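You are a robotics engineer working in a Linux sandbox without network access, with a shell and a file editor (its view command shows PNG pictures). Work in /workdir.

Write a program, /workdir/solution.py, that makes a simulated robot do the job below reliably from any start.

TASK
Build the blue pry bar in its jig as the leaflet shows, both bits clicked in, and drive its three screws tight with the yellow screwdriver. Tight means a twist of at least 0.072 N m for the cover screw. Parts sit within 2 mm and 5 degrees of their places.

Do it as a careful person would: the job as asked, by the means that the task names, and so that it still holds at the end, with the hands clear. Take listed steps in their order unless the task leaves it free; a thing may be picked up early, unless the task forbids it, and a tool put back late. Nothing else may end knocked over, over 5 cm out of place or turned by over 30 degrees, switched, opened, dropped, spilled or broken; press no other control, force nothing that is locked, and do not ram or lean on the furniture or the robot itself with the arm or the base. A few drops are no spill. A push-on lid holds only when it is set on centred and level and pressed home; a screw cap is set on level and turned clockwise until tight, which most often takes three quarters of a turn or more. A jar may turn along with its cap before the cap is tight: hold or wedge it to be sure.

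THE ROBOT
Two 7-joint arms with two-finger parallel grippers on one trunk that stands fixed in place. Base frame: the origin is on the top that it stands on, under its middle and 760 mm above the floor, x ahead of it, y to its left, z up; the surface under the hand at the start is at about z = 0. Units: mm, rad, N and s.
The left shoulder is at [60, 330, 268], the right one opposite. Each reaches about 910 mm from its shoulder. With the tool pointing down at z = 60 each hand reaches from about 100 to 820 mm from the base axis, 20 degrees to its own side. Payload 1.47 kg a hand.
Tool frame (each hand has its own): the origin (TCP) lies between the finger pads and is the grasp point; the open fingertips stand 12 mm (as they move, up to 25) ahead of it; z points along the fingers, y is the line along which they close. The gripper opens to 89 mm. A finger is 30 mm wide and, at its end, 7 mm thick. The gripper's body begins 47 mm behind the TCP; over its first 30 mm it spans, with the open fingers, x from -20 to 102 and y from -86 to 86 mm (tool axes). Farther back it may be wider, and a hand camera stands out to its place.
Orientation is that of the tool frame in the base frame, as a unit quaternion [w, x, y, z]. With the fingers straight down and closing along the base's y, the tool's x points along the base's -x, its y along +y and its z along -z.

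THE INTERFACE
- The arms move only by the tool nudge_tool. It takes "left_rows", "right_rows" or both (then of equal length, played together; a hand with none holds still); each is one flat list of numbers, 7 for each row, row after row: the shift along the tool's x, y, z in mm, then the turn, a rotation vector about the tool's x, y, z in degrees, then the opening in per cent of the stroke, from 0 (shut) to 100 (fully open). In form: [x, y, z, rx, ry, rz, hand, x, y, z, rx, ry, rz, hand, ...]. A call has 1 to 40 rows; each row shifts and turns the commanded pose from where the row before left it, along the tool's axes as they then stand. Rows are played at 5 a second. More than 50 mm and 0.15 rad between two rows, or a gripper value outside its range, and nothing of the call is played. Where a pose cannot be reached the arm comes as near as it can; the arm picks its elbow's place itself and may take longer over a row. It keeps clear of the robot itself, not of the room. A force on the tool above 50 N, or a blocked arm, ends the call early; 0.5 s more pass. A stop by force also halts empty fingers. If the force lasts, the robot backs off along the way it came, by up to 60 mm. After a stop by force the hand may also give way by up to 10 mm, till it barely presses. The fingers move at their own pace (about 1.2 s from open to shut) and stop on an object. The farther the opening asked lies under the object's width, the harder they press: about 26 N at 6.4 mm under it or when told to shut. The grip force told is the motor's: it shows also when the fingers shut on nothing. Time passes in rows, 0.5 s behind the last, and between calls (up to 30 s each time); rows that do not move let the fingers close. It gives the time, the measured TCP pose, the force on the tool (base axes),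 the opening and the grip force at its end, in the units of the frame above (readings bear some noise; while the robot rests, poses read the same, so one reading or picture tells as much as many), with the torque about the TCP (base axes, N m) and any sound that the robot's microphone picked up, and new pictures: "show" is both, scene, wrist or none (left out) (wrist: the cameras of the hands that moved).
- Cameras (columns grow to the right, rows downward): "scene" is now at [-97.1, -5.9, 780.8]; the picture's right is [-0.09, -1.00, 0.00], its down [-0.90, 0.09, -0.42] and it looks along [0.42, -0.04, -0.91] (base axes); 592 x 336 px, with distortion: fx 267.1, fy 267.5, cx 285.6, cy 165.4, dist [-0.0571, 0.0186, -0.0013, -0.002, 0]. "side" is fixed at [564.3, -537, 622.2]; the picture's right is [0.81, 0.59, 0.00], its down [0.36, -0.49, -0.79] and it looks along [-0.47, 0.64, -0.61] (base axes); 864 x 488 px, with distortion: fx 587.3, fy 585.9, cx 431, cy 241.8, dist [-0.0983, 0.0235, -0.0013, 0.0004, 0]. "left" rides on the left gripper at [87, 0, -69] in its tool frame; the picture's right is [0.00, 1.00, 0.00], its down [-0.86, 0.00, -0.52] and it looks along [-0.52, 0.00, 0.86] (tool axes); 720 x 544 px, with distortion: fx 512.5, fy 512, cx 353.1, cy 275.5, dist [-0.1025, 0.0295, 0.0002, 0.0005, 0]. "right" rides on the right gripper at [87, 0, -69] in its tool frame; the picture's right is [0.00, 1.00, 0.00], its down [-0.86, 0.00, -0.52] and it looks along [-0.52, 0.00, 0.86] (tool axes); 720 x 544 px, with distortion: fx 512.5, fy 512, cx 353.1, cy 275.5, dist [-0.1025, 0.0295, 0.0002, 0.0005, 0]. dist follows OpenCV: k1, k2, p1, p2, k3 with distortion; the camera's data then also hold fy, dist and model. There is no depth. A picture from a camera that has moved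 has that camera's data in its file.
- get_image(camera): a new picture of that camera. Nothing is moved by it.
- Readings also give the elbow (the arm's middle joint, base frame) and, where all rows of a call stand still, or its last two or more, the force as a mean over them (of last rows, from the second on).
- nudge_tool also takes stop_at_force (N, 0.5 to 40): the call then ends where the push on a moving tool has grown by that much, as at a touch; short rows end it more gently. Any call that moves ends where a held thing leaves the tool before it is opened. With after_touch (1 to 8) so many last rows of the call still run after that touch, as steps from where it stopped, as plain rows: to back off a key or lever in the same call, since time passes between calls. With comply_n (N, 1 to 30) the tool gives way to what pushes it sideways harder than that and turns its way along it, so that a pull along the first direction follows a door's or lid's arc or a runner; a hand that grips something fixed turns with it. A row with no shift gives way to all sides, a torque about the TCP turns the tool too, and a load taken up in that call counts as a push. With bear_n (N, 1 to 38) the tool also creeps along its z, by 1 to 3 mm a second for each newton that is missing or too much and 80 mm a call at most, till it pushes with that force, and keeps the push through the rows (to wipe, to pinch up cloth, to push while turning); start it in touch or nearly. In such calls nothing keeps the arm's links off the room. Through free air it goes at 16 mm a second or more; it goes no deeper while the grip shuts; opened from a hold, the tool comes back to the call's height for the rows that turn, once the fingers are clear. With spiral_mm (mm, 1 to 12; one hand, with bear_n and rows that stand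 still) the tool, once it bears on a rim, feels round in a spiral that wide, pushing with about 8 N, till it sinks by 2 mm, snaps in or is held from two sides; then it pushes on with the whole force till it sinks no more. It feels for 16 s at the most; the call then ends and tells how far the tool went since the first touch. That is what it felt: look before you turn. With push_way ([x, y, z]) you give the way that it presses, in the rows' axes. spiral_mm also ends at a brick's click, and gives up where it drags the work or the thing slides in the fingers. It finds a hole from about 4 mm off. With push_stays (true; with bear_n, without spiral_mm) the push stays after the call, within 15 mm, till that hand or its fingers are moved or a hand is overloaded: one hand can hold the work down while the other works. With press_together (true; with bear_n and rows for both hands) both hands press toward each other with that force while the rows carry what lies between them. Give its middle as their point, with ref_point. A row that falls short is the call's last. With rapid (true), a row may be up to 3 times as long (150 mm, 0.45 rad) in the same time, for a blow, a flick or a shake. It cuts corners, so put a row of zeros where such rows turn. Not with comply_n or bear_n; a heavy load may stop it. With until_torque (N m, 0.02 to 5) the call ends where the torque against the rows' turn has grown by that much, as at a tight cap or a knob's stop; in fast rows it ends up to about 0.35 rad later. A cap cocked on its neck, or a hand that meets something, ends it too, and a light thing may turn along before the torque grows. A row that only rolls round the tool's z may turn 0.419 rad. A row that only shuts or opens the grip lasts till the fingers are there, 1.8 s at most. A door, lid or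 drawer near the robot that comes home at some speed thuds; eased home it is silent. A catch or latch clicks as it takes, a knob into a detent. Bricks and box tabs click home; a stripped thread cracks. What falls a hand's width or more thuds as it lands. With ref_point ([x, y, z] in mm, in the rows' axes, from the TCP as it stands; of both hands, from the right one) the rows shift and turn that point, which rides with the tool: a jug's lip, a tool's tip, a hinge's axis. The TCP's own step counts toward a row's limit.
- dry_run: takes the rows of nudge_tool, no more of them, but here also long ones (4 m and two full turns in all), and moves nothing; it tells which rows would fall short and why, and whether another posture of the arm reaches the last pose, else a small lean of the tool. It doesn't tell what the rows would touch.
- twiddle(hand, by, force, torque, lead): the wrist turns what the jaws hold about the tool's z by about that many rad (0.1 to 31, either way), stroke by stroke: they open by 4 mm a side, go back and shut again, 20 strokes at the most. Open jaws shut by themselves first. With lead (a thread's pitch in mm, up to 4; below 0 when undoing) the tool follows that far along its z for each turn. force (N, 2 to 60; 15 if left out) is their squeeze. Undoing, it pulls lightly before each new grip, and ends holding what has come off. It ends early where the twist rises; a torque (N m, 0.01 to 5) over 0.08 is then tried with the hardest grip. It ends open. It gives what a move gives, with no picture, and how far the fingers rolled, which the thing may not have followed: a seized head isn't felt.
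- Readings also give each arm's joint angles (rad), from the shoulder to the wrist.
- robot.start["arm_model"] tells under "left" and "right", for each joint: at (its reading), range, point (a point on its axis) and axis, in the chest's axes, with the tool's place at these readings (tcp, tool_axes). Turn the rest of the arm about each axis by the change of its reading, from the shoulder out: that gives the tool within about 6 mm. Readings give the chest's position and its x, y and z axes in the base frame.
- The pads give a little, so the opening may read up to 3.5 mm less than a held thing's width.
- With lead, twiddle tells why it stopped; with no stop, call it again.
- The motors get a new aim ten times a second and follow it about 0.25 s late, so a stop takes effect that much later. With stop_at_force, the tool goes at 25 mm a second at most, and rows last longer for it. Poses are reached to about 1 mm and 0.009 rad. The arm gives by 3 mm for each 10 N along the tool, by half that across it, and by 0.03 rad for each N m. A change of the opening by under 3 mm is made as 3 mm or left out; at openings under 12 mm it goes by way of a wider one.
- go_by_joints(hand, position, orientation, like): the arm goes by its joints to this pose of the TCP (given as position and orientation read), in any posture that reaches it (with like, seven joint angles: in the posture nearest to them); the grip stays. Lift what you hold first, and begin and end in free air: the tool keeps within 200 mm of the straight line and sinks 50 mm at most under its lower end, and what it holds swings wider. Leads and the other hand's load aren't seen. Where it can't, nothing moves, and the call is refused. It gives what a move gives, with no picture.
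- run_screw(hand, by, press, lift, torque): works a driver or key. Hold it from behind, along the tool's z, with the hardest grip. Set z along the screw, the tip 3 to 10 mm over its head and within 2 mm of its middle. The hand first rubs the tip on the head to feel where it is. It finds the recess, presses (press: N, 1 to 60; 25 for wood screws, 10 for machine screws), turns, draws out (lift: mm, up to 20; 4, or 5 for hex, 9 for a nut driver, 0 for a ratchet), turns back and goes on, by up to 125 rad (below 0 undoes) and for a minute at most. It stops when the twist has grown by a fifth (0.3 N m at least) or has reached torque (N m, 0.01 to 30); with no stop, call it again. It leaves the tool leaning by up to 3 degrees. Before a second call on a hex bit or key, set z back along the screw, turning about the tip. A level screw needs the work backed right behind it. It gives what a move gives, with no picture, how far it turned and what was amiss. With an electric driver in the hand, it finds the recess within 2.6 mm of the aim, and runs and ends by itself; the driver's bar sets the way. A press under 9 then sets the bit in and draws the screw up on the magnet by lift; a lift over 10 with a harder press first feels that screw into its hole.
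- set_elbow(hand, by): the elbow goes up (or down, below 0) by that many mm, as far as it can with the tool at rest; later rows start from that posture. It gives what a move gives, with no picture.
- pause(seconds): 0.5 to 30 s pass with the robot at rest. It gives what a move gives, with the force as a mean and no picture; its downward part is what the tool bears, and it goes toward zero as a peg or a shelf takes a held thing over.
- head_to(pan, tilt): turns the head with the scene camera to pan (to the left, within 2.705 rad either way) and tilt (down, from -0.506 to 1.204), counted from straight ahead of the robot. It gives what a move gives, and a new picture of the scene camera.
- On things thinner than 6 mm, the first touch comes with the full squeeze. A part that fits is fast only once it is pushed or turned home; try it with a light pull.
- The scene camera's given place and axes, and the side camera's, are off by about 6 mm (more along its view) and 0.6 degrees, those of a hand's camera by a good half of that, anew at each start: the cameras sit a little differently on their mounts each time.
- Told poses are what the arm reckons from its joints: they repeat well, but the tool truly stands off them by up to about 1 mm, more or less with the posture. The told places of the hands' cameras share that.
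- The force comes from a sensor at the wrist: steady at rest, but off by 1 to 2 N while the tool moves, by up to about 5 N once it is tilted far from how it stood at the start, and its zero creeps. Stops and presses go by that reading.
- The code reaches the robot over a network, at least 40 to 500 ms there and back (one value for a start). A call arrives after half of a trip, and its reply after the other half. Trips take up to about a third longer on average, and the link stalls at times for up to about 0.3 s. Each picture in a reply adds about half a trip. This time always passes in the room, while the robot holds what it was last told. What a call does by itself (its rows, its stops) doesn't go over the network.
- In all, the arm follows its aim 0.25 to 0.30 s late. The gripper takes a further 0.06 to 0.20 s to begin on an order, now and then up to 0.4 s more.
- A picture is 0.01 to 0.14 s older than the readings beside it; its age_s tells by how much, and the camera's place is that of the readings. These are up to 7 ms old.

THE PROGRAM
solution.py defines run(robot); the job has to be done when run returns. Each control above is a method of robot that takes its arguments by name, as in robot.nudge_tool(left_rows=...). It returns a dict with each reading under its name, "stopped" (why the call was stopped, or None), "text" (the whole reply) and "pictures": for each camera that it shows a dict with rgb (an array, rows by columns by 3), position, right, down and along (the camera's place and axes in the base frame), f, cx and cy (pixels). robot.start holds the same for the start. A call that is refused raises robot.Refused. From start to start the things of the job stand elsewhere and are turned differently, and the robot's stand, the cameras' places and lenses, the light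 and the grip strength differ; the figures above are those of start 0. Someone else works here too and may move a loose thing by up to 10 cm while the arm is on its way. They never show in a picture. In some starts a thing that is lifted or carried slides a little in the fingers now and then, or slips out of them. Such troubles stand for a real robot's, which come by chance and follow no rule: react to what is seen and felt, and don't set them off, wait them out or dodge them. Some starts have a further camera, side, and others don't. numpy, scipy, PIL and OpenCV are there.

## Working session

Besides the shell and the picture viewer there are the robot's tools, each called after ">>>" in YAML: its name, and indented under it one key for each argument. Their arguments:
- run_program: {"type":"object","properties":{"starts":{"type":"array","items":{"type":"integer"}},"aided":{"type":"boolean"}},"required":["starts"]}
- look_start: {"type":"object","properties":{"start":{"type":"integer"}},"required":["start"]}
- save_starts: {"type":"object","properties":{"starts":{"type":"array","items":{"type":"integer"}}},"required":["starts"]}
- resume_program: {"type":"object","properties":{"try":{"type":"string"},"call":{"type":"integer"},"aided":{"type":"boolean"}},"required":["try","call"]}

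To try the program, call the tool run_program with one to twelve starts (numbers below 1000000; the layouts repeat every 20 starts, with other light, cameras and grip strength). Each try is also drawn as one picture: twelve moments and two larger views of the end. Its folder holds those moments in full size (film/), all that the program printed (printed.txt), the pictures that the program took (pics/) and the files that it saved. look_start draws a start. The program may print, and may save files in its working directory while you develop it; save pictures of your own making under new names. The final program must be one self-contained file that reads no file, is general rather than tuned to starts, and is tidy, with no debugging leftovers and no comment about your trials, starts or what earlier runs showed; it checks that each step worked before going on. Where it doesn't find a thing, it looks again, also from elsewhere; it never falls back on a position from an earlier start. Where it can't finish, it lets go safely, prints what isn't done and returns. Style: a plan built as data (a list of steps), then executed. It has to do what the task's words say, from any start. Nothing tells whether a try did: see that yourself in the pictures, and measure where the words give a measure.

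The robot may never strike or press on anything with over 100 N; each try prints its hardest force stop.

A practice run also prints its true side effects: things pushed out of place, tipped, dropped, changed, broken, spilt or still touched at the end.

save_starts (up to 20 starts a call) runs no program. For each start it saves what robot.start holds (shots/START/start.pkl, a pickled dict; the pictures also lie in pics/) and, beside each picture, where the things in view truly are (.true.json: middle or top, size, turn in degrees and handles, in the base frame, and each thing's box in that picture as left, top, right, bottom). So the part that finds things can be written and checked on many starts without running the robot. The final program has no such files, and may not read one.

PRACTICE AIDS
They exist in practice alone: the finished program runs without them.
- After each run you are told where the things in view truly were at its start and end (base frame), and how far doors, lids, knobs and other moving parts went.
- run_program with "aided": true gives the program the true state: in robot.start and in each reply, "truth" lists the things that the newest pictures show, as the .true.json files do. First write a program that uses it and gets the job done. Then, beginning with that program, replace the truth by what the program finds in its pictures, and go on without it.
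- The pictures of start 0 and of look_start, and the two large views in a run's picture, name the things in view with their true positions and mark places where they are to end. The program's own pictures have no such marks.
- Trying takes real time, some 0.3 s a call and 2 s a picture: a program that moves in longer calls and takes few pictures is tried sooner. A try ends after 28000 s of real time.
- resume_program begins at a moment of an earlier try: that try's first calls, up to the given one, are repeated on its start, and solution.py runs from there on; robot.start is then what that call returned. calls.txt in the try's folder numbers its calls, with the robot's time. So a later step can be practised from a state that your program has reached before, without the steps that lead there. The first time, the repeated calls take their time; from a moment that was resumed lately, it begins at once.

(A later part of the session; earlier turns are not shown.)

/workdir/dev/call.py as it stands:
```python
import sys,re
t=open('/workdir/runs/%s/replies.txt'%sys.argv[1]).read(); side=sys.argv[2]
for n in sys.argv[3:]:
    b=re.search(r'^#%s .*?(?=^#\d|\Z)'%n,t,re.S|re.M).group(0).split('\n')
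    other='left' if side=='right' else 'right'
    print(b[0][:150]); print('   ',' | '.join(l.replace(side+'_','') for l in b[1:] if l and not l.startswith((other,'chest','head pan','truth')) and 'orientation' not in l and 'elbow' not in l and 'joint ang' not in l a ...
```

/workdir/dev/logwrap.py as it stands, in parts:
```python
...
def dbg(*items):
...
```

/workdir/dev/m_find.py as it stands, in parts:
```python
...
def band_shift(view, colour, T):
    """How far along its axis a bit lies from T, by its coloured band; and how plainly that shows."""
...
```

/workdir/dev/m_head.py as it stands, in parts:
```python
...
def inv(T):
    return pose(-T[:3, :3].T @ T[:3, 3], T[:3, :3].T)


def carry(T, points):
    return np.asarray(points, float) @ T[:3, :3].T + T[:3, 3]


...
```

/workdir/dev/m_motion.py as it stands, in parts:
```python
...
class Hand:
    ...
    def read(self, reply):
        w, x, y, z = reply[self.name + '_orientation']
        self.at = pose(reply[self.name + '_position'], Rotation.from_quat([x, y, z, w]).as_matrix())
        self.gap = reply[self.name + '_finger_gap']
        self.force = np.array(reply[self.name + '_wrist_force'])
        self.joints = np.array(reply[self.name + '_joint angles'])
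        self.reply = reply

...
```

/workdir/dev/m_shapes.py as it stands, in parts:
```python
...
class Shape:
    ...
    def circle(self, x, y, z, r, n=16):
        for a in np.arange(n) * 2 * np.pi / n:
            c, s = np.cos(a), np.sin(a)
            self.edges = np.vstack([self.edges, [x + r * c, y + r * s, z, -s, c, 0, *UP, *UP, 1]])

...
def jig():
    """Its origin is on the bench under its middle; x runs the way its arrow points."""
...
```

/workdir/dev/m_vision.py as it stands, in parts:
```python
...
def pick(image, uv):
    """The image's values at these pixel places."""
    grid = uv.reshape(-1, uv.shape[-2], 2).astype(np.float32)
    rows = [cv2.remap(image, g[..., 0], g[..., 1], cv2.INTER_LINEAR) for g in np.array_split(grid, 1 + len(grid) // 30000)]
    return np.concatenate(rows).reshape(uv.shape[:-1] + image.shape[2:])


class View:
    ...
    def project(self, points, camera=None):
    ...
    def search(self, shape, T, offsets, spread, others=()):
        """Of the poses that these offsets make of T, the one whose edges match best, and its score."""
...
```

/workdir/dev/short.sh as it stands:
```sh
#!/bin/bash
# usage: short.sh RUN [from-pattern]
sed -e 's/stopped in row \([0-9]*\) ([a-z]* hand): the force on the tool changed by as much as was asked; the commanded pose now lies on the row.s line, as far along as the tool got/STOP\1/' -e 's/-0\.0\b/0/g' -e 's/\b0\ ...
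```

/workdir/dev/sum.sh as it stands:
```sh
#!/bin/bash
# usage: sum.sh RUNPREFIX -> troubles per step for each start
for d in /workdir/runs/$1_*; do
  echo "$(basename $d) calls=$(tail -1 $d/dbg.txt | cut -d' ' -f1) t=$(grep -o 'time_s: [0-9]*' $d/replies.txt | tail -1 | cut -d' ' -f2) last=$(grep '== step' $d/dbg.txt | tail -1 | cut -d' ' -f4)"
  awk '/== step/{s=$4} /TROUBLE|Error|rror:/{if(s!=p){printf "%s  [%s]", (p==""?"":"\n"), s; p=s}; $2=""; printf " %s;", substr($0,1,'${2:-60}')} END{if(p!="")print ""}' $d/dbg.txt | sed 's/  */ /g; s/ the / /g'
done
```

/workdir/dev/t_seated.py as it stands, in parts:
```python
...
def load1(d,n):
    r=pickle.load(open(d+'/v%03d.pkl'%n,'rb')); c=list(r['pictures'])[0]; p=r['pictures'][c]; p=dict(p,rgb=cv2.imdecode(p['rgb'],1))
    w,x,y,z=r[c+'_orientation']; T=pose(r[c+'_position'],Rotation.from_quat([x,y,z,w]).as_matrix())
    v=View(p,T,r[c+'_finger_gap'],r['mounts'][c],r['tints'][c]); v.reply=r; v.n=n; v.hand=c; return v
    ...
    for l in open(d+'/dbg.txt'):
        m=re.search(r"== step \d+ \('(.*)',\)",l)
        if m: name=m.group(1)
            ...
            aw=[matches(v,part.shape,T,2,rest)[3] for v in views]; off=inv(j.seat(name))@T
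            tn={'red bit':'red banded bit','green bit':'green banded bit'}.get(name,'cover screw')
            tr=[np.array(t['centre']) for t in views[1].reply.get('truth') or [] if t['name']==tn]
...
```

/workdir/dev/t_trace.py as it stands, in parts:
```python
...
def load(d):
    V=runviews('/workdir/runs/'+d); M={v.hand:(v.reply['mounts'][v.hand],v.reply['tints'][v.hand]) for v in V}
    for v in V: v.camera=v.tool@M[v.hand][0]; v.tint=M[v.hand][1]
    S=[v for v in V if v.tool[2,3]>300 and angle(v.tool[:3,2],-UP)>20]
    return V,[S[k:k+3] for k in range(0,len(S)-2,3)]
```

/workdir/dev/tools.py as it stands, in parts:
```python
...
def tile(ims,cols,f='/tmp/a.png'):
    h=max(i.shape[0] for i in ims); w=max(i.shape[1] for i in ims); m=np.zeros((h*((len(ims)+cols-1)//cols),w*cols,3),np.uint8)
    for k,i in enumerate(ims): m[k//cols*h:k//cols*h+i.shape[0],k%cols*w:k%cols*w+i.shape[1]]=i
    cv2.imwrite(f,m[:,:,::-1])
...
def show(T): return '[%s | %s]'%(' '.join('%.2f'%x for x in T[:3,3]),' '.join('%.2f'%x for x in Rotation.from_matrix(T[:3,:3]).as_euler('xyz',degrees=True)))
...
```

```bash
cd /workdir && dev/sum.sh 039 70 | cut -c1-600; dev/short.sh 039_start430 "step 9 " 130 | head -60
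```

```text
039_start420 calls=#367 t=1383 last=22
 [15] #167 middle screw is not in its seat;
039_start421 calls=#447 t=1873 last=22
039_start423 calls=#373 t=1244 last=22
039_start425 calls=#354 t=1259 last=22
039_start426 calls=#668 t=2762 last=22
 [11] #126 left hand stopped short: stopped in row 6 (left hand): h; #154 fingers missed cover plate;
039_start427 calls=#351 t=1371 last=22
 [17] #186 screwdriver is not where it was; #201 left hand stopped short: stopped in row 9 (left hand): h;
039_start428 calls=#341 t=1249 last=22
039_start430 calls=#1059 t=2262 last=14
 [3] #45 jig is not where it was;
 [5] #74 back plate is not where it was; #84 back plate is not where it was;
 [9] #177 green bit is not in its seat;
 [10] #308 green bit does not click in; #405 green bit does not click in; #502 green bit does not click in; #599 green bit does not click in; #696 green bit does not click in; #793 green bit does not click in; #890 green bit does not click in; #987 green bit does not click in;
 [12] #1009 jig is not where it was;
 [13] #1018 screwdriver is not where it was;
#163 == step 9 ('green bit',) cpu 83
#163 green bit survey 1.43 [160.6 -47.7 17.8|-0.1 0 91.8] 0.66 [157.5 -48.1 5.8|0 0 -88.1] 0.35 [254.5 -74.8 6.2|0 0 -91.7] 0.25 [
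#163   hand left 91.80 2.04
#164   first 0.73 [161.7 -45.1 20.3|0 0 89.8] 0.36 [161.7 -47.2 17.6|0 0.2 -93.7]
#165   second 0.72 [161.6 -45.2 19.9|0 0 90.0]
#165   rests [161.6 -45.5 19.3|0 0 90.1]
#168   gripped 0.67 7.30 [0.4, -0.8, 0.2] [161.5 -48.6 41.2|-179.9 0.2 90.2]
#171   held 0.46 [-3.7 0 0|0 0 0] 6.40
#171   jig 0.75 [244.6 -274.8 0|0 0 88.9]
#172   hover off [0.3 0.3 0|0 -0.2 -0.2]
#173   short 0.67 [0.4, -0.7, 0.3] None [0.4 -0.1 -1.0|0 -0.2 -0.2]
#177   jig 0.85 [245.0 -274.8 -0.1|0 0 88.8]
#177   placed 0.33 0.31 [-0.6 0.6 1.5|0 0 -0.5] [-0.6 0.6 1.5|0 0 -0.8]
#177 TROUBLE the green bit is not in its seat 
#184 jig 0.83 [242.6 -274.7 1.5|0.9 -0.7 88.8] 0.83 [242.6 -274.7 1.4|0.9 -0.7 88.8]
#186   jig 0.81 [244.9 -275.1 0.3|0 0.1 88.9]
#186   placed 0.33 0.31 [0.5 0.4 4.1|0 0.1 -0.1] [0.4 0.4 4.1|0 0.1 -0.4]
#196 green bit rummaged 0.50 [244.2 -251.3 35.8|150.0 0.2 -100.8] 0.50 [244.2 -251.3 35.8|150.0 0.2 -100.8] 0.50 [244.2 -251.3 35.
#196   grip 831 left 29.47 [244.6 -249.4 57.2|-180.0 0.2 -100.8] 6.36 12 3.63 True False
#204   close 0.39 [245.5 -252.0 35.3|53.9 -0.2 -90.8] 0.37 [245.5 -252.1 35.3|53.8 -1.1 -90.7] 0.37 [245.5 -252.0 35.2|52.7 -0.9 -
#204   grip 713 left 30.87 [245.5 -249.9 56.8|-180.0 -0.2 -90.8] 7.30 12 1.97 True True
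#209   gripped 0.11 6.40 [0.6, -1.1, 4.3] [246.1 -251.7 57.1|179.8 -0.3 -91.0]
#212   held 0.51 [1.2 0 0|0 0 0] 6.40
#212   jig 0.62 [244.8 -274.5 -0.1|0 0 88.8]
#213   hover off [0 -0.3 0.5|0 0.2 -0.2]
#214   short 0.79 [0.3, -0.1, 2.8] None [0.4 0 -1.1|0.1 0.2 -0.2]
#215 HEARD heard: snap
#218   jig 0.66 [244.7 -273.3 -0.8|0 0.1 89.2]
#218   placed 0.67 1.00 [0.1 0.3 -0.4|0 -0.2 -0.6] [0 0.3 -0.4|0 -0.2 -0.9]
#218 == step 10 ('green bit',) cpu 115
#219   jig 0.67 [244.9 -273.4 -0.3|0 0 89.1]
#219   offset 0.87
#222   regrip 0.00 [0.7 -0.1 -1.2|-0.2 0 0]
#222   shifted -0.87 0.00 [0, 0, 0]
#225   jig 0.65 [244.9 -274.3 -0.2|0.1 0 88.9]
#225   offset 1.41
#228   regrip 0.00 [1.1 0.3 -0.7|0 -0.1 -0.2]
#228   shifted -1.41 0.00 [0, 0, 0]
#231   jig 0.65 [245.1 -274.6 -0.1|0.1 0.1 89.0]
#231   offset 1.44
#234   regrip 0.00 [1.1 -0.2 -0.5|0.1 -0.1 -0.2]
#234   shifted -1.44 0.00 [0, 0, 0]
#237   jig 0.65 [245.1 -273.8 -0.3|0.1 0 89.1]
#237   offset 1.44
#240   regrip 0.00 [0.8 0.3 -0.9|0 0 0.1]
#240   shifted -1.44 0.00 [0, 0, 0]
#246   press [-1.6, 3.1, 11.6] [1.4 0.2 5.4|0.1 0.1 0.1] None False
#247   press [-3.4, 7.1, 27.3] [3.3 -0.2 5.8|0.2 0.4 0.1] None False
#249   jig 0.65 [245.2 -273.5 -0.4|0.1 0 88.9]
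#249   offset 3.36
#252   regrip 0.00 [0.5 0 -1.1|-0.1 0 -0.2]
#252   shifted -3.36 0.00 [0, 0, 0]
#255   jig 0.61 [244.9 -274.4 0.1|0 0 88.9]
#255   offset 3.39
#258   regrip 0.00 [-0.6 -0.2 -0.5|-0.1 0 -0.1]
#258   shifted -3.39 0.00 [0, 0, 0]
#261   jig 0.66 [245.1 -273.4 -0.3|0.1 0.1 88.9]
#261   offset 3.39
#264   regrip 0.00 [0.6 -0.3 -1.1|-0.1 0.1 -0.1]
#264   shifted -3.39 0.00 [0, 0, 0]
```

```bash
cd /workdir && cat > dev/t_truth.py <<'EOF'
import pickle,glob,sys,numpy as np
# usage: t_truth.py RUN name.. -> the true place of these things in the jig's frame whenever it changes
d='/workdir/runs/'+sys.argv[1]; last={}; jig=None
for f in sorted(glob.glob(d+'/v*.pkl'),key=lambda f:int(f.split('/v')[-1][:-4])):
    tr=pickle.load(open(f,'rb')).get('truth') or []
    for t in tr:
        if t['name']=='pry bar jig': jig=t
    if jig is None: continue
    a=np.radians(jig['yaw']); R=np.array([[np.cos(a),np.sin(a),0],[-np.sin(a),np.cos(a),0],[0,0,1]])
    for t in tr:
        if any(n in t['name'] for n in sys.argv[2:]):
            p=R@(np.array(t['centre'])-[*jig['centre'][:2],0])
            if abs(p[0])>110 or abs(p[1])>30: continue
            key=t['name']+(str(round(p[0]/50)) if 'screw' in t['name'] else '')
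            if key not in last or np.abs(p-last[key]).max()>.45:
                last[key]=p; print(f.split('/v')[-1][:-4],key,p.round(1),round(t['yaw']-jig['yaw'],1),t.get('size'),{k:v for k,v in t.items() if 'tilt' in k})
EOF
python3 dev/t_truth.py 039_start427 "back plate" "cover screw"; grep "== step" runs/039_start427/dbg.txt | cut -d' ' -f1,4 | tr '\n' ' '; echo; python3 dev/t_truth.py 039_start423 "back plate" "cover screw"; grep "== step" runs/039_start423/dbg.txt | cut -d' ' -f1,4 | tr '\n' ' '; sed -n '/^def jig/,/^def /p' dev/m_shapes.py
```

```text
029 pry bar back plate [-11.   -0.9  53. ] 0.0 [159.0, 22.0, 15.0] {'tilt': 0}
032 pry bar back plate [-14.1  -0.5  53. ] 0.0 [159.0, 22.0, 15.0] {'tilt': 0}
037 pry bar back plate [-14.1  -0.5  30. ] 0.0 [159.0, 22.0, 15.0] {'tilt': 0}
147 cover screw-2 [-80.1  -0.9  59. ] 268.0 [9.0, 9.0, 16.0] {'tilt': 0}
152 cover screw-2 [-79.2   0.2  35. ] 269.0 [9.0, 9.0, 16.0] {'tilt': 0}
164 cover screw0 [-24.5   0.8  60. ] 269.0 [9.0, 9.0, 16.0] {'tilt': 1}
169 cover screw-1 [-25.3  -0.4  34. ] 271.0 [9.0, 9.0, 16.0] {'tilt': 0}
178 cover screw1 [54.9 -0.5 58. ] 268.0 [9.0, 9.0, 16.0] {'tilt': 0}
183 cover screw1 [56.9 -0.1 34. ] 270.0 [9.0, 9.0, 16.0] {'tilt': 0}
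207 cover screw1 [57.1 -1.1 34. ] 270.0 [9.0, 9.0, 16.0] {'tilt': 0}
241 pry bar back plate [-13.1  -0.3  30. ] 0.0 [159.0, 22.0, 15.0] {'tilt': 0}
241 cover screw1 [57.9  0.  34. ] 270.0 [9.0, 9.0, 16.0] {'tilt': 0}
241 cover screw0 [-24.3  -0.2  34. ] 271.0 [9.0, 9.0, 16.0] {'tilt': 0}
241 cover screw-2 [-78.1  -0.6  33. ] 59.0 [9.0, 9.0, 16.0] {'tilt': 0}
250 cover screw1 [57.1 -1.1 34. ] 269.0 [9.0, 9.0, 16.0] {'tilt': 0}
250 cover screw-2 [-78.3   0.4  32. ] 255.0 [9.0, 9.0, 16.0] {'tilt': 0}
259 cover screw1 [58.  -0.9 34. ] 270.0 [9.0, 9.0, 16.0] {'tilt': 0}
259 cover screw-2 [-78.1  -0.6  32. ] 242.0 [9.0, 9.0, 16.0] {'tilt': 0}
267 cover screw1 [57.1 -1.1 34. ] 270.0 [9.0, 9.0, 16.0] {'tilt': 0}
267 cover screw0 [-24.3  -0.2  32. ] 45.0 [9.0, 9.0, 16.0] {'tilt': 0}
276 cover screw0 [-24.3  -0.2  31. ] 254.0 [9.0, 9.0, 16.0] {'tilt': 0}
294 cover screw1 [57.1 -1.1 32. ] 94.0 [9.0, 9.0, 16.0] {'tilt': 0}
294 cover screw-2 [-78.3   0.4  32. ] 242.0 [9.0, 9.0, 16.0] {'tilt': 0}
319 pry bar back plate [-10.2   0.2  31. ] 0.0 [159.0, 22.0, 15.0] {'tilt': 1}
319 cover screw1 [59.8  0.4 34. ] 242.0 [9.0, 9.0, 16.0] {'tilt': 1}
319 cover screw0 [-21.4   0.3  32. ] 243.0 [9.0, 9.0, 16.0] {'tilt': 1}
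319 cover screw-2 [-76.1  -0.2  32. ] 243.0 [9.0, 9.0, 16.0] {'tilt': 1}
332 cover screw0 [-22.4   0.1  32. ] 242.0 [9.0, 9.0, 16.0] {'tilt': 1}
332 cover screw-2 [-76.3   0.8  32. ] 242.0 [9.0, 9.0, 16.0] {'tilt': 1}
#0 0 #8 1 #17 2 #17 3 #17 4 #21 5 #38 6 #58 7 #72 8 #78 9 #92 10 #98 11 #112 12 #126 13 #131 14 #153 15 #170 16 #184 17 #258 18 #283 19 #327 20 #327 21 #351 22 
031 pry bar back plate [-15.   -0.2  54. ] 0.0 [159.0, 22.0, 15.0] {'tilt': 0}
036 pry bar back plate [-14.   -0.3  30. ] 0.0 [159.0, 22.0, 15.0] {'tilt': 0}
155 cover screw-2 [-78.1   0.1  61. ] 200.0 [9.0, 9.0, 16.0] {'tilt': 0}
160 cover screw-2 [-79.1   0.1  35. ] 200.0 [9.0, 9.0, 16.0] {'tilt': 0}
169 cover screw-1 [-26.1  -0.6  58. ] 87.0 [9.0, 9.0, 16.0] {'tilt': 0}
174 cover screw-2 [-79.2  -0.9  35. ] 200.0 [9.0, 9.0, 16.0] {'tilt': 0}
174 cover screw-1 [-25.    0.3  34. ] 88.0 [9.0, 9.0, 16.0] {'tilt': 0}
192 cover screw1 [57.1  0.  58. ] 266.0 [9.0, 9.0, 16.0] {'tilt': 0}
197 cover screw1 [56.1  1.1 34. ] 267.0 [9.0, 9.0, 16.0] {'tilt': 0}
230 pry bar back plate [-13.   -0.3  30. ] 1.0 [159.0, 22.0, 15.0] {'tilt': 0}
230 cover screw-2 [-78.2  -0.9  34. ] 223.0 [9.0, 9.0, 16.0] {'tilt': 0}
230 cover screw1 [57.1  1.  34. ] -93.0 [9.0, 9.0, 16.0] {'tilt': 0}
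230 cover screw0 [-24.1  -0.7  34. ] 88.0 [9.0, 9.0, 16.0] {'tilt': 0}
238 cover screw-2 [-78.2  -0.9  32. ] 188.0 [9.0, 9.0, 16.0] {'tilt': 0}
238 cover screw1 [57.1  0.  34. ] 267.0 [9.0, 9.0, 16.0] {'tilt': 0}
257 cover screw0 [-24.1  -0.7  32. ] 120.0 [9.0, 9.0, 16.0] {'tilt': 0}
266 cover screw0 [-24.1  -0.7  31. ] 114.0 [9.0, 9.0, 16.0] {'tilt': 0}
323 cover screw1 [57.1  0.  33. ] -14.0 [9.0, 9.0, 16.0] {'tilt': 0}
323 cover screw-1 [-25.1  -0.7  31. ] 64.0 [9.0, 9.0, 16.0] {'tilt': 0}
333 cover screw1 [57.1  0.  31. ] 87.0 [9.0, 9.0, 16.0] {'tilt': 0}
341 pry bar back plate [-12.   -0.4  31. ] 0.0 [159.0, 22.0, 15.0] {'tilt': 1}
341 cover screw-2 [-77.2  -1.   32. ] 177.0 [9.0, 9.0, 16.0] {'tilt': 1}
341 cover screw1 [59.1 -0.1 34. ] 242.0 [9.0, 9.0, 16.0] {'tilt': 1}
341 cover screw0 [-23.1  -0.8  32. ] 64.0 [9.0, 9.0, 16.0] {'tilt': 1}
354 cover screw-2 [-77.1   0.   32. ] 177.0 [9.0, 9.0, 16.0] {'tilt': 1}
354 cover screw0 [-23.    0.2  32. ] 64.0 [9.0, 9.0, 16.0] {'tilt': 1}
#0 0 #10 1 #19 2 #19 3 #19 4 #23 5 #37 6 #54 7 #68 8 #94 9 #108 10 #114 11 #128 12 #142 13 #147 14 #161 15 #175 16 #198 17 #247 18 #314 19 #349 20 #349 21 #373 22 def jig():
    """Its origin is on the bench under its middle; x runs the way its arrow points."""
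    s = Shape()
    s.outline(box(-109.7, 109.7, -32.8, 32.8), 16, step=3.)
    s.outline(box(-92.7, 65.8, -7.85, 7.85), 22.2, mark=True)
    s.outline([(84.2, -8.05), (102.2, 0), (84.2, 8.05)], 16, mark=True, step=1.5)
    s.prism(box(-110, 110, -33, 33), 0, 16)
    s.prism(box(-92.7, 65.8, -7.85, 7.85), 16, 22)
    for x, y, top, r in [(x, y, 29.3, 1.4) for x, y in (*box(-75.9, 40.1, -14.5, 14.5), (-96.4, 0))] + [(69.5, 0, 25.6, 1.8)]:
        s.lathe([(16, 3), (top - 3.5, 3), (top, r)], pose((x, y, 0)), sides=12, marks=(top,), step=3.)
    s.paint('yellow', [88, 92], [-2.5, 0, 2.5], 16)
    s.paint('not yellow', [88, 96], [-12, 12], 16)
    s.paint('grey', np.arange(-100, 101, 25), [-28, 26], 16)
    return s


def board():
```

```bash
cd /workdir && dev/short.sh 039_start427 "step 19 " 150 | head -40; dev/short.sh 039_start423 "step 19 " 150 | head -32; grep -A22 "run_screw" runs/039_start427/replies.txt | grep -v "left_\|joint\|elbow\|chest\|head\|orient\|position\|^#.*nudge\|time_s\|finger_gap\|grip_force" | cut -c1-420 | tail -24
```

```text
#283 == step 19 ('front screw',) cpu 71
#284   tip 0.89 [-4.9, -1.8, 164.8] [-4.2, -2.0, 164.8]
#284   jig 0.66 [205.3 -148.8 0.1|-0.1 0.1 -100.2]
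#285   jig 0.71 [204.7 -149.1 -0.6|0 0 -100.2]
#289   touched 0.22 [0.2, -0.8, -0.3] [-5.3, -2.0, 164.9]
#291   turned 15.45 None [195.3, -208.6, 44.2] 2.13 31.50
#294   tip 0.89 [-4.8, -1.7, 164.6] [-4.8, -1.8, 164.6]
#294   jig 0.67 [204.9 -148.5 0|-0.1 0.1 -100.3]
#295   jig 0.69 [205.5 -148.8 -0.3|0 0 -100.2]
#297   touched 1.58 [-0.4, -0.6, -0.5] [-4.4, -1.9, 163.3]
#299   turned 0.00 the bit has found no recess [199.7, -205.9, 34.8] 2.26 31.50
#302   tip 0.89 [-1.7, -1.3, 163.1] [-4.3, -1.7, 163.1]
#302   jig 0.62 [205.3 -148.8 0.2|0 0 -100.4]
#303   jig 0.68 [205.6 -148.9 -0.5|-0.1 0 -100.2]
#305   touched 1.88 [-0.5, 0, 0] [-1.2, -1.1, 161.5]
#307   turned 9.84 None [194.5, -200.8, 41.9] 1.92 31.50
#310   tip 0.89 [-2.6, -1.6, 161.3] [-1.1, -1.2, 161.3]
#310   jig 0.65 [205.4 -148.7 -0.3|-0.1 0.1 -100.5]
#311   jig 0.71 [205.0 -149.8 -1.0|0 0.1 -100.6]
#313   touched -0.57 [0.4, -0.8, 0.5] [-3.9, -1.3, 161.8]
#316   turned 5.78 the twist has grown [194.7, -205.1, 34.8] 1.85 31.20
#319   tip 0.89 [-3.2, -1.5, 161.9] [-2.8, -1.6, 161.9]
#319   jig 0.64 [204.8 -152.2 0|0 0 -100.1]
#320   jig 0.61 [205.3 -151.9 0.8|-0.1 0 -100.4]
#322   touched 1.07 [0.3, -0.1, -0.1] [-3.2, -2.0, 161.1]
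#325   turned 0.07 the twist has grown [196.9, -208.8, 38.9] 1.54 31.20
#327 == step 20 slide_jig_back cpu 74
#327 == step 21 return_driver cpu 74
#327 meeting right 54.73 [266.5 -21.2 201.9|-180.0 -45.5 80.0]
#332   driver 0.70 [-3.5 -0.4 0.7|0 -1.1 -0.6]
#335   taken 26.50 [-2.2, 0.6, 0.5]
#351 screwdriver survey 0.84 [350.3 -71.2 9.2|-0.1 0.5 -105.0] 0.35 [319.0 -169.4 9.7|0 0 70.6] 0.33 [332.5 -164.0 23.2|0 0 83.0]
#351   home [0.2 7.3 -8.9|-0.1 -2.4 -1.9]
#351 == step 22 clear_hands cpu 76
#314 == step 19 ('front screw',) cpu 57
#315   tip 0.89 [-4.0, -1.6, 175.3] [-2.2, -1.6, 175.3]
#315   jig 0.73 [194.3 -144.7 -0.9|0.1 0.1 -86.7]
#316   jig 0.78 [194.5 -145.3 -1.4|0.1 0 -86.7]
#318   touched -1.58 [1.1, 1.2, 0.5] [-5.4, -1.2, 176.5]
#320   turned 10.86 None [198.2, -204.1, 43.5] 2.32 32.50
#323   tip 0.89 [-6.2, -1.2, 176.8] [-4.6, -1.6, 176.8]
#323   jig 0.70 [194.6 -144.7 -0.5|0 0.1 -86.7]
#324   jig 0.79 [194.3 -145.0 -1.2|0.1 0 -86.7]
#328   touched 1.04 [0.6, 1.1, 0.5] [-6.2, -1.5, 176.1]
#330   turned 10.16 None [198.2, -203.2, 41.9] 2.03 32.00
#333   tip 0.89 [-6.1, -0.6, 175.9] [-5.9, -1.2, 175.9]
#333   jig 0.68 [194.2 -144.9 -0.5|0 0 -86.9]
#334   jig 0.80 [194.2 -144.7 -1.1|0 0 -86.7]
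#336   touched 0.53 [0.7, 1.2, 0.6] [-6.8, -1.1, 175.4]
#338   turned 3.12 the twist has grown [198.5, -200.4, 37.2] 2.32 32.00
#341   tip 0.89 [-6.9, -0.6, 175.4] [-5.9, -0.6, 175.4]
#341   jig 0.65 [193.6 -146.5 -0.5|0 0 -87.2]
#342   jig 0.66 [194.5 -146.6 0.7|0 0 -87.3]
#344   touched -1.68 [0.5, 1.1, 0.9] [-8.5, -0.9, 176.7]
#347   turned 0.07 the twist has grown [199.4, -202.7, 38.6] 2.79 32.00
#349 == step 20 slide_jig_back cpu 60
#349 == step 21 return_driver cpu 60
#349 meeting right 51.00 [265.8 -24.4 205.8|-180.0 -46.2 80.0]
#354   driver 0.55 [-1.1 0.7 0|0 0.4 0]
#357   taken 28.10 [-0.6, 0, 0]
#373 screwdriver survey 1.01 [323.2 -59.7 10.1|0 0.3 -85.4] 0.42 [327.6 -163.0 14.9|0 0.2 95.5] 0.21 [384.0 4.4 11.4|0 0 -140.6] 0.18 [342.4 33.6 11.8
#373   home [0.5 6.4 -7.5|0.2 -2.2 -1.6]
#373 == step 22 clear_hands cpu 62
right_wrist_torque: [0.19, 0.01, 0.02]
turned: 15.446
--
#299 run_screw {'hand': 'right', 'by': 60, 'press': 10, 'lift': 4, 'torque': 0.12}
right_wrist_force: [0.0, -0.3, 0.2]
right_mean force: [-0.03, -0.84, 2.61]
right_wrist_torque: [0.18, -0.1, 0.02]
--
#307 run_screw {'hand': 'right', 'by': 60, 'press': 10, 'lift': 4, 'torque': 0.12}
right_wrist_force: [-0.1, -0.8, -1.7]
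right_wrist_torque: [0.12, -0.02, 0.02]
turned: 9.844
--
#316 run_screw {'hand': 'right', 'by': 60, 'press': 10, 'lift': 4, 'torque': 0.12}
right_wrist_force: [0.3, -0.1, 0.5]
right_wrist_torque: [0.11, -0.05, 0.01]
turned: 5.777
stopped: the twist has grown
--
#325 run_screw {'hand': 'right', 'by': 60, 'press': 10, 'lift': 4, 'torque': 0.12}
right_wrist_force: [0.1, -1.1, 0.2]
right_wrist_torque: [0.19, 0.05, 0.04]
turned: 0.07
stopped: the twist has grown
```

```bash
cd /workdir && cat > dev/t_tilt.py <<'EOF'
import pickle,glob,sys,numpy as np,re
for d in sorted(sum((glob.glob('/workdir/runs/%s_*'%a) for a in sys.argv[1:]),[])):
    steps={int(m[2]):int(m[1]) for m in re.finditer(r'#(\d+) == step (\d+)',open(d+'/dbg.txt').read())}
    if 17 not in steps: continue
    last=None; out=[]; jig=None
    for f in sorted(glob.glob(d+'/v*.pkl'),key=lambda f:int(f.split('/v')[-1][:-4])):
        n=int(f.split('/v')[-1][:-4])
        if n<steps[16]: continue
        tr={t['name']:t for t in pickle.load(open(f,'rb')).get('truth') or []}
        if 'pry bar jig' not in tr or 'pry bar cover plate' not in tr: continue
        jig,t=tr['pry bar jig'],tr['pry bar cover plate']; a=np.radians(jig['yaw']); R=np.array([[np.cos(a),np.sin(a),0],[-np.sin(a),np.cos(a),0],[0,0,1]])
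        p=R@(np.array(t['centre'])-[*jig['centre'][:2],0]); key=(t['centre'][2],t['tilt'],*jig['centre'][:2],jig['yaw'])
        if key!=last: last=key; out.append('%d[%d] x%.1f z%d t%d j%d,%d,%d'%(n,max(k for k in steps if steps[k]<=n),p[0],*key))
    print(d[-12:],' | '.join(out[:7]))
EOF
OMP_NUM_THREADS=1 timeout 500 python3 dev/t_tilt.py 032 033 036 037 039; python3 dev/call.py 039_start427 right 316 317 318 | cut -c1-600;  python3 dev/call.py 039_start423 right 338 339 340 | cut -c1-600
```

```text
032_start123 
032_start124 288[16] x-12.0 z33 t0 j227,-251,-92 | 298[16] x-12.0 z33 t0 j227,-248,-92
032_start127 180[16] x-12.2 z33 t0 j206,-150,-100
033_start132 435[16] x-14.0 z33 t0 j224,-240,-92
033_start133 275[16] x-14.0 z33 t0 j235,-150,-90
033_start134 441[16] x-14.0 z33 t0 j254,-175,-84
033_start137 222[16] x-14.0 z33 t0 j235,-200,-90
037_start402 
037_start404 
037_start410 
037_start412 
037_start414 
037_start415 
037_start418 
037_start419 
039_start420 176[16] x-13.4 z33 t0 j195,-109,-118
039_start421 194[16] x-13.0 z33 t0 j235,-200,-90
039_start423 175[16] x-14.0 z33 t0 j195,-146,-87 | 341[19] x-11.0 z35 t1 j195,-146,-87
039_start425 162[16] x-13.0 z33 t0 j210,-197,-84
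039_start426 294[16] x-13.0 z33 t0 j235,-250,-90
039_start427 170[16] x-14.1 z33 t0 j206,-150,-100 | 319[19] x-10.2 z35 t1 j206,-150,-100
039_start428 163[16] x-13.0 z33 t0 j218,-177,-65
#316 run_screw {'hand': 'right', 'by': 60, 'press': 10, 'lift': 4, 'torque': 0.12}
    time_s: 1256.6 | position: [194.2, -207.7, 196.7] | wrist_force: [0.3, -0.1, 0.5] | wrist_torque: [0.11, -0.05, 0.01] | finger_gap: 31.2 | grip_force: 28.3 | turned: 5.777 | stopped: the twist has grown
#317 nudge_tool {'right_rows': '5 rows, last [0.0, 0.0, 0.0, 0.0, 0.0, 0.0, 0.0]'}
    time_s: 1258.6 | position: [194.5, -206.2, 218.6] | wrist_force: [-0.1, -0.6, -2.9] | wrist_torque: [0.17, -0.08, 0.0] | finger_gap: 31.2 | grip_force: 28.0 | right joints allow a turn about the tool's z of: [2.967, -4.189]
#318 nudge_tool {'right_rows': '6 rows, last [0.0, 0.0, 0.0, 0.0, 0.0, 0.0, 0.0]'}
    time_s: 1260.7 | position: [193.8, -206.0, 218.8] | wrist_force: [0.2, -0.3, -1.4] | wrist_torque: [0.05, 0.01, 0.03] | finger_gap: 31.2 | grip_force: 27.7 | right joints allow a turn about the tool's z of: [2.793, -4.363]
#338 run_screw {'hand': 'right', 'by': 60, 'press': 10, 'lift': 4, 'torque': 0.12}
    time_s: 1147.5 | position: [198.4, -201.6, 212.7] | wrist_force: [0.2, 0.9, 0.7] | wrist_torque: [-0.1, 0.07, -0.01] | finger_gap: 32.0 | grip_force: 27.6 | turned: 3.124 | stopped: the twist has grown
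#339 nudge_tool {'right_rows': '5 rows, last [0.0, 0.0, 0.0, 0.0, 0.0, 0.0, 0.0]'}
    time_s: 1149.0 | position: [198.1, -201.6, 234.6] | wrist_force: [0.5, 0.9, -0.6] | wrist_torque: [-0.14, 0.08, 0.0] | finger_gap: 32.0 | grip_force: 28.2 | right joints allow a turn about the tool's z of: [3.316, -4.014]
#340 nudge_tool {'right_rows': '6 rows, last [0.0, 0.0, 0.0, 0.0, 0.0, 0.0, 0.0]'}
    time_s: 1150.8 | position: [197.5, -201.8, 235.2] | wrist_force: [0.2, 0.6, -0.5] | wrist_torque: [-0.08, 0.04, 0.0] | finger_gap: 32.0 | grip_force: 27.6 | right joints allow a turn about the tool's z of: [3.142, -4.363]
```

```bash
cd /workdir && dev/short.sh 039_start420 "step 15 " 130 | sed '/step 16/q'; dev/short.sh 039_start430 "step 3 " 130 | sed '/step 6/q' | grep -v "hover\|  jig" | cut -c1-125; python3 - <<'EOF'
import pickle,glob
for n in (164,165,171,176,177,186,204,212,218):
    r=pickle.load(open('/workdir/runs/039_start430/v%03d.pkl'%n,'rb'))
    print(n,r['left_position'],[(t['name'][:9],t['centre'],t['yaw'],t['tilt']) for t in r['truth'] if 'green' in t['name'] or 'jig' in t['name']])
EOF
```

```text
#153 == step 15 ('middle screw',) cpu 43
#153 screw survey 1.22 [211.5 71.4 9.0|0 0 0] 1.19 [210.5 99.2 9.0|0 0 0] 0.48 [258.3 -164.1 9.0|0 0 0] 0.33 [109.1 -532.6 0|0 0 0
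#153   hand left 0.00 73.17
#154   first 0.93 [203.9 101.1 0|0 0 0] 0.92 [205.1 71.4 0|0 0 0]
#155   second 0.82 [208.5 73.6 9.5|0 0 0]
#155   rests [208.9 73.6 10.0|0 0 0]
#158   gripped -0.37 8.80 [-0.2, 1.1, 1.2] [208.3 73.0 45.4|180.0 0.3 0]
#161   held 0.74 [0.1 0 0|0.1 0 0] 8.80
#161   jig 0.77 [194.5 -107.9 -0.6|0.1 0 -118.7]
#162   hover off [0.5 -0.1 0.2|0 0.1 -0.2]
#163   short 0.51 [-0.5, -0.1, 0.8] STOP10 [1.6 -0.6 -1.0|0 0.1 -0.2]
#167   jig 0.73 [194.7 -108.0 -1.1|-0.1 0.1 -118.4]
#167   placed 0.47 0.44 [0.1 0.2 2.6|0 0 0] [-0.2 -0.3 2.6|0 0 -0.1]
#167 TROUBLE the middle screw is not in its seat 
#174 jig 1.27 [193.2 -109.4 -2.0|-1.9 -0.2 -118.3] 0.88 [193.3 -109.4 -1.5|-1.9 -0.2 -118.4]
#176   jig 0.72 [194.7 -108.2 -0.9|-0.2 0 -118.5]
#176   placed 0.79 0.68 [0.3 0.4 -0.5|0 0 0] [0 -0.1 -0.5|0 0 -0.1]
#176 == step 16 ('front screw',) cpu 52
#16 == step 3 make_room cpu 3
#16 shift None
#19 aside [150.0 -510.0 16.0|0 0 0] 8.090206
#19 screwdriver survey 0.99 [261.4 -270.9 4.6|-0.1 0.1 -92.4] 0.48 [254.9 -369.1 5.4|0.1 0 90.7] 0.14 [173.5 -63.8 3.2|0 -0.1
#20   first 0.66 [261.7 -268.8 17.6|0 0.8 -91.6] 0.17 [253.6 -370.4 10.6|0 -0.1 83.2]
#21   second 0.61 [261.3 -267.9 17.6|0 2.9 -91.7]
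#25   gripped 0.36 33.60 [-0.1, 0.2, 0.1] [260.0 -309.5 32.0|-179.9 0.1 -91.6]
#35 shift [84.0, 8.0, 0]
#35 slide right [98.7 0 28.5|180.0 -20.0 180.0] 18.16
#40   lifted 8.10 0.80
#41   slid [84.6, 8.0, 0] [81.7, 5.5, 0.3] [-6.0, 0.3, -7.7] 67.50 False
#45 TROUBLE the jig is not where it was 
#52 jig 1.39 [237.7 -276.8 -0.1|0.8 0 90.0] 0.55 [253.1 -276.0 0.9|-0.1 0.1 99.0]
#52 shift [8.0, 4.0, 0]
#52 slide right [56.7 0 28.5|180.0 -20.0 180.0] 41.43
#57   lifted 9.30 0.50
#58   slid [8.4, 4.1, 0] [6.7, 1.1, 0] [-4.3, -0.6, -7.6] 66.10 False
#62 == step 4 note_bench cpu 20
#67 == step 5 ('back plate',) cpu 20
#67 back plate survey 1.01 [194.5 16.6 5.8|-0.1 0.4 -93.0] 0.88 [288.4 -35.4 12.3|0.1 -0.1 89.8] 0.43 [198.5 23.5 34.3|0.2 0.
#72   hand left 86.96 28.53
#73   first 0.52 [190.4 11.9 1.6|0 0.4 -91.8] 0.40 [289.3 -24.6 9.7|0 0.5 89.8]
#74   second 0.20 [194.4 18.6 13.9|0 0.4 -91.8]
#74 TROUBLE the back plate is not where it was 
#81 jig 1.14 [242.5 -274.5 0.5|1.0 0.2 88.6] 0.92 [242.6 -274.7 0.3|0.9 0.3 88.8]
#81 back plate survey 0.93 [195.1 13.4 12.1|-0.1 0.4 -93.4] 0.65 [285.4 -24.0 18.5|-0.1 0.1 90.2] 0.62 [285.4 -30.2 15.9|0 -0
#81   hand left -89.78 19.67
#82   first 0.58 [200.3 9.9 27.6|0 0.4 -91.2] 0.44 [194.2 29.2 13.2|-0.1 0.2 -91.1]
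#82   hand left 88.78 25.76
#83   first 0.54 [190.2 12.5 1.3|-0.1 0.4 -91.5] 0.42 [287.3 -28.0 15.0|0 0.5 -89.8]
#84   second 0.20 [192.3 16.1 7.4|-0.2 1.4 -91.8]
#84 TROUBLE the back plate is not where it was 
#91 jig 1.36 [242.8 -275.3 0.4|1.0 0.2 88.9] 0.95 [242.8 -275.2 0.5|1.1 0.2 88.9]
#93   placed 0.09 0.19 [-0.3 -0.3 5.4|0 0.2 0] [-0.3 -0.3 5.4|0 0.2 0]
#103 back plate rummaged 0.25 [195.5 18.5 14.8|-2.3 2.0 -93.3] 0.25 [195.5 18.5 14.8|-2.3 2.0 -93.3] 0.25 [195.5 17.8 14.9|-0
#103   grip 445 left 28.09 [195.8 7.0 37.0|177.7 2.0 -93.3] 22.00 12 4.00 True False
#111   close 0.53 [196.0 19.1 16.0|-4.5 5.5 -93.6] 0.53 [196.1 19.1 16.0|-4.4 5.5 -93.6] 0.51 [196.0 19.1 16.0|-6.3 5.7 -93.6
#111   grip 271 left 30.68 [197.0 6.3 36.6|175.5 5.5 -93.6] 22.00 12 4.50 True False
#115   gripped 1.09 22.10 [0.4, -0.7, 0.1] [197.6 6.6 37.8|175.5 5.5 -93.5]
#118   held 0.74 [-0.1 0 -0.4|0.1 -1.2 0.3] 22.10
#120   short 1.35 [0.4, -0.7, 0.3] STOP11 [-0.1 0 -0.9|0.1 0.4 0.2]
#124   placed 0.90 0.98 [-0.2 0.2 -0.1|0.1 0.1 -0.2] [-0.2 0.2 -0.1|0.1 0.1 -0.2]
#124 == step 6 ('core',) cpu 74
164 [201.3, -79.7, 105.9] [('pry bar j', [245.0, -274.0, 15.0], 89.0, 0), ('green ban', [162.0, -46.0, 19.0], -90.0, 0)]
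165 [161.7, -48.6, 76.9] [('pry bar j', [245.0, -274.0, 15.0], 89.0, 0), ('green ban', [162.0, -46.0, 19.0], -90.0, 0)]
171 [245.2, -245.1, 74.4] [('pry bar j', [245.0, -274.0, 15.0], 89.0, 0), ('green ban', [246.0, -248.0, 55.0], 89.0, 30)]
176 [290.8, -221.0, 95.5] [('pry bar j', [245.0, -274.0, 15.0], 89.0, 0), ('green ban', [245.0, -252.0, 33.0], 88.0, 30)]
177 [245.3, -220.8, 96.0] [('pry bar j', [245.0, -274.0, 15.0], 89.0, 0), ('green ban', [245.0, -252.0, 33.0], 88.0, 30)]
186 [243.7, -220.4, 95.7] [('pry bar j', [245.0, -274.0, 15.0], 89.0, 0), ('green ban', [245.0, -252.0, 33.0], 88.0, 30)]
204 [244.4, -249.1, 94.6] [('pry bar j', [245.0, -274.0, 15.0], 89.0, 0), ('green ban', [245.0, -252.0, 33.0], 88.0, 30)]
212 [245.3, -247.4, 73.0] [('pry bar j', [245.0, -274.0, 15.0], 89.0, 0), ('green ban', [245.0, -247.0, 49.0], 89.0, 32)]
218 [245.6, -220.1, 95.0] [('pry bar j', [245.0, -274.0, 15.0], 89.0, 0), ('green ban', [246.0, -246.0, 31.0], 89.0, 56)]
```

```bash
cd /workdir && cat > /tmp/v.py <<'EOF'
exec(open('/workdir/dev/t_seated.py').read().split('if __name__')[0])
ims=[]
for d,n in (('039_start430',171),('039_start430',212)):
    v=load1('/workdir/runs/'+d,n); h=v.reply['state']['hands'][v.hand]; T=v.tool@h['held']
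    u=v.project(T[:3,3]).astype(int); im=cv2.resize(v.rgb[u[1]-60:u[1]+60,u[0]-60:u[0]+60],None,fx=4,fy=4,interpolation=cv2.INTER_CUBIC)
    for x in range(-15,12,3):
        q=(v.project(carry(T,(x-3.05,0,3.2)))-u+60+.5)*4; cv2.circle(im,tuple(q.astype(int).tolist()),2,(255,0,255) if x else (255,0,0),-1)
    ims.append(im); print(band_shift(v,'green',T),show(h['held']))
    xs=steps(14,.5); pts=carry(T,[[(x-3.05,y,3.2) for x in xs] for y in steps(1.4,.7)])
    r,g,b=np.log(pick(v.smooth,v.project(pts)).mean(0)+6).T; print(((g-(r+b)/2)*100).round().astype(int).tolist())
tile(ims,2)
EOF
OMP_NUM_THREADS=1 python3 /tmp/v.py; grep -h -A1 "gripped" runs/03[2379]_*/dbg.txt | grep held | awk '$NF<7.5 && $NF>6 {print $3,$4}' | tr -d '[' | sort -k2 -n | awk '{printf "%s/%s ",$1,$2}'
```

```text
(-3.7, 0.45770465544934535) [3.21 -0.00 21.93 | 179.92 0.24 0.10]
[3, 3, 3, 3, 4, 6, 8, 8, 4, 4, 5, 4, 2, 1, 7, 22, 42, 58, 66, 68, 67, 66, 67, 67, 64, 53, 32, 20, 19, 26, 21, 18, 16, 16, 17, 17, 17, 15, 15, 15, 14, 12, 9, 9, 12, 11, 8, 6, 5, 4, 5, 5, 4, 4, 5, 5, 4]
(1.2000000000000002, 0.508044695224402) [0.88 0.00 21.38 | -179.76 0.10 -0.19]
[3, 3, 3, 3, 3, 3, 3, 4, 3, 3, 3, 3, 4, 4, 3, 3, 4, 9, 18, 27, 30, 30, 28, 29, 32, 38, 54, 76, 91, 95, 94, 93, 91, 86, 71, 49, 31, 22, 22, 21, 21, 20, 19, 20, 21, 20, 15, 13, 13, 15, 16, 15, 13, 13, 14, 17, 17]
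0.46/-3.7 0.77/-3.0 0.46/-2.5 0.85/-1.4 1.17/-0.9 1.00/-0.8 0.62/-0.6 0.97/-0.5 0.73/-0.4 0.53/-0.3 0.80/-0.3 0.86/-0.3 0.32/-0.2 0.35/-0.2 0.60/-0.2 0.61/-0.2 0.72/-0.2 0.23/-0.1 0.40/-0.1 0.51/-0.1 0.56/-0.1 0.80/-0.1 1.02/-0.1 0.43/0.0 0.73/0.0 0.77/0.0 0.88/-0.0 0.89/0.0 0.93/0.0 1.07/-0.0 1.09/-0.0 0.52/0.1 0.60/0.1 0.70/0.1 0.73/0.1 0.50/0.2 0.51/0.2 0.53/0.3 0.58/0.3 0.61/0.3 1.08/0.3 0.33/0.4 0.51/0.4 0.39/0.5 0.43/0.6 0.94/0.6 1.01/0.6 1.13/0.8 1.27/0.8 0.59/0.9 1.06/1.0 0.51/1.2 0.92/1.4 1.01/1.6 0.86/2.1 
```

View /tmp/a.png

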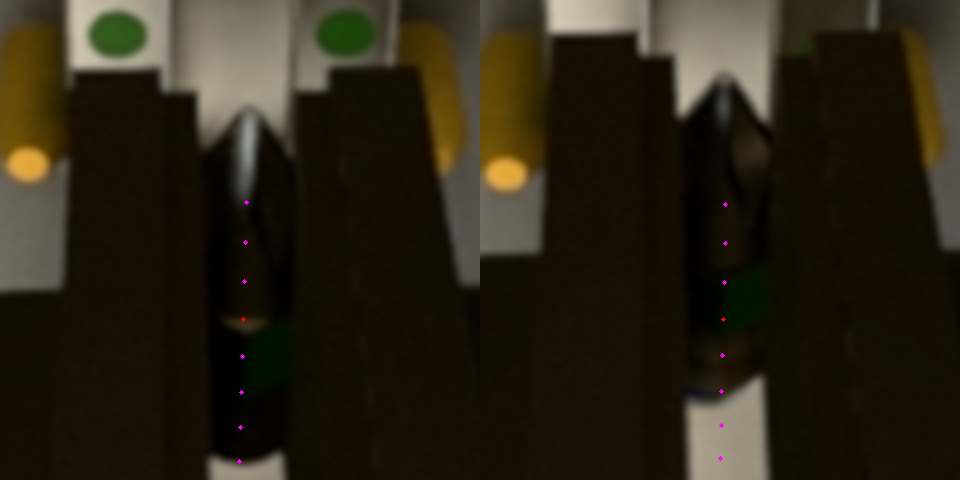

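```bash
cd /workdir && cat > dev/t_bitheld.py <<'EOF'
exec(open('/workdir/dev/t_seated.py').read().split('if __name__')[0])
rows=[]
for d in sorted(glob.glob('/workdir/runs/03[2369]_*')):
    L=open(d+'/dbg.txt').read().split('\n'); name=None
    for i,l in enumerate(L):
        m=re.search(r"== step \d+ \('(.*)',\)",l)
        if m: name=m.group(1)
        if ' held ' in l and name and 'bit' in name:
            n=int(l.split()[0][1:])
            try: v=load1(d,n)
            except Exception: continue
            tr=[t for t in v.reply.get('truth') or [] if t['name']==name.replace(' bit',' banded bit')]
            if not tr: continue
            H=v.reply['state']['hands'][v.hand]['held']; T=v.tool@H
            e=carry(inv(T),tr[0]['centre']); g=re.search(r'gripped \S+ (\S+)',L[i-1])
            s,sh=band_shift(v,name.split()[0],T)
            rows.append((s,d[-3:],n,name[:3],g and g[1],v.gap,e.round(1).tolist(),tr[0]['tilt'],'cam',round(float(np.sign(H[0,0]))),'H',H[[0,2],3].round(1).tolist()))
for r in sorted(rows): print('%.1f'%r[0],*r[1:])
EOF
OMP_NUM_THREADS=1 timeout 500 python3 dev/t_bitheld.py
```

```text
-3.7 430 171 gre 7.30 6.4 [-0.2, 0.8, 2.6] 30 cam 1 H [3.2, 21.9]
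-3.0 133 147 red 6.30 6.3 [0.7, -0.5, 3.2] 92 cam 1 H [1.9, 22.2]
-2.5 127 75 gre 7.10 6.3 [-0.2, 0.7, 2.2] 33 cam 1 H [3.0, 21.6]
-1.4 126 107 gre 7.00 7.0 [0.3, 0.4, 0.3] 61 cam 1 H [7.2, 22.1]
-0.9 130 146 red 6.80 6.8 [-0.2, 0.8, -1.0] 11 cam -1 H [-2.2, 22.1]
-0.6 421 116 gre 7.10 7.1 [-0.5, 0.0, 0.1] 0 cam -1 H [-2.8, 20.5]
-0.5 426 71 red 7.20 7.2 [0.4, 0.2, -0.4] 1 cam 1 H [2.6, 21.2]
-0.3 123 126 gre 7.20 7.2 [0.4, -0.4, 0.2] 0 cam 1 H [2.9, 20.8]
-0.3 425 64 red 7.20 7.2 [0.8, 0.1, -0.4] 0 cam 1 H [2.8, 21.9]
-0.2 125 101 gre 7.20 7.2 [-1.0, -0.3, 0.7] 1 cam -1 H [-2.7, 21.9]
-0.2 132 87 red 7.20 7.2 [0.1, -0.4, -0.5] 0 cam 1 H [3.1, 21.6]
-0.2 133 196 gre 7.30 7.3 [0.5, 0.3, -0.3] 0 cam 1 H [2.9, 21.9]
-0.2 423 102 gre 7.10 7.1 [-0.9, -0.1, -0.3] 0 cam 1 H [3.4, 21.8]
-0.2 428 79 gre 7.10 7.1 [0.3, -0.4, 0.3] 0 cam 1 H [3.4, 21.9]
-0.1 124 151 gre 7.10 7.1 [0.9, -0.7, -0.4] 1 cam -1 H [-2.6, 20.4]
-0.1 126 58 red 7.00 7.0 [0.7, -0.3, -0.1] 2 cam 1 H [2.9, 21.9]
-0.1 130 172 gre 7.10 7.1 [0.1, -0.4, 0.3] 0 cam 1 H [2.9, 22.0]
-0.1 420 61 red 7.20 7.2 [-0.7, -0.4, -0.3] 1 cam -1 H [-3.5, 22.0]
-0.1 427 86 gre 7.20 7.2 [-0.1, -0.2, -0.1] 0 cam 1 H [2.3, 22.0]
0.0 123 101 red 6.50 6.5 [-0.1, 0.3, -0.3] 85 cam -1 H [-0.4, 22.4]
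0.0 124 121 red 7.10 7.1 [0.5, 1.2, 0.1] 1 cam 1 H [2.8, 22.4]
0.0 133 171 red 6.90 6.3 [1.4, -0.5, -1.5] 89 cam 1 H [2.2, 22.2]
0.0 420 81 gre 7.20 7.2 [0.5, -0.2, -0.1] 0 cam 1 H [2.6, 22.3]
0.0 427 66 red 7.20 7.2 [0.2, 0.2, 0.4] 0 cam -1 H [-2.8, 20.7]
0.1 122 94 gre 7.30 7.3 [-0.3, 0.2, 0.2] 1 cam -1 H [-3.7, 21.1]
0.1 125 76 red 6.80 6.8 [0.8, 0.3, 0.0] 20 cam 1 H [1.7, 21.6]
0.1 425 84 gre 7.20 7.2 [0.1, -0.2, -0.4] 0 cam -1 H [-3.7, 21.7]
0.2 423 62 red 7.10 7.1 [1.1, -0.2, -1.0] 0 cam -1 H [-3.4, 20.8]
0.3 134 71 red 7.30 7.3 [-0.2, -0.3, -0.0] 1 cam -1 H [-3.4, 20.5]
0.3 137 141 gre 7.10 7.1 [-0.2, -0.0, 0.5] 1 cam -1 H [-2.8, 22.5]
0.4 426 99 gre 7.20 7.2 [0.3, -0.1, -0.1] 1 cam -1 H [-3.1, 20.7]
0.6 132 107 gre 7.20 7.2 [0.3, 0.3, 0.8] 2 cam -1 H [-3.3, 22.8]
0.8 127 55 red 7.10 7.1 [0.7, -0.6, 0.2] 3 cam -1 H [-3.2, 20.7]
0.8 428 59 red 7.10 6.7 [-0.7, 0.8, 1.3] 16 cam -1 H [-3.6, 22.0]
1.0 137 77 red 7.10 7.1 [0.7, 0.3, 0.5] 0 cam -1 H [-2.7, 21.8]
1.2 430 212 gre 6.40 6.4 [-1.4, -0.2, -2.6] 32 cam 1 H [0.9, 21.4]
1.4 430 151 red 7.30 7.3 [-0.1, -0.4, 0.9] 1 cam -1 H [-2.9, 22.6]
1.6 421 78 red 7.10 7.1 [-0.4, 0.6, 2.0] 27 cam -1 H [-3.2, 21.2]
2.1 134 109 gre 7.30 7.3 [0.3, 0.9, 1.2] 107 cam -1 H [-2.1, 22.5]
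```

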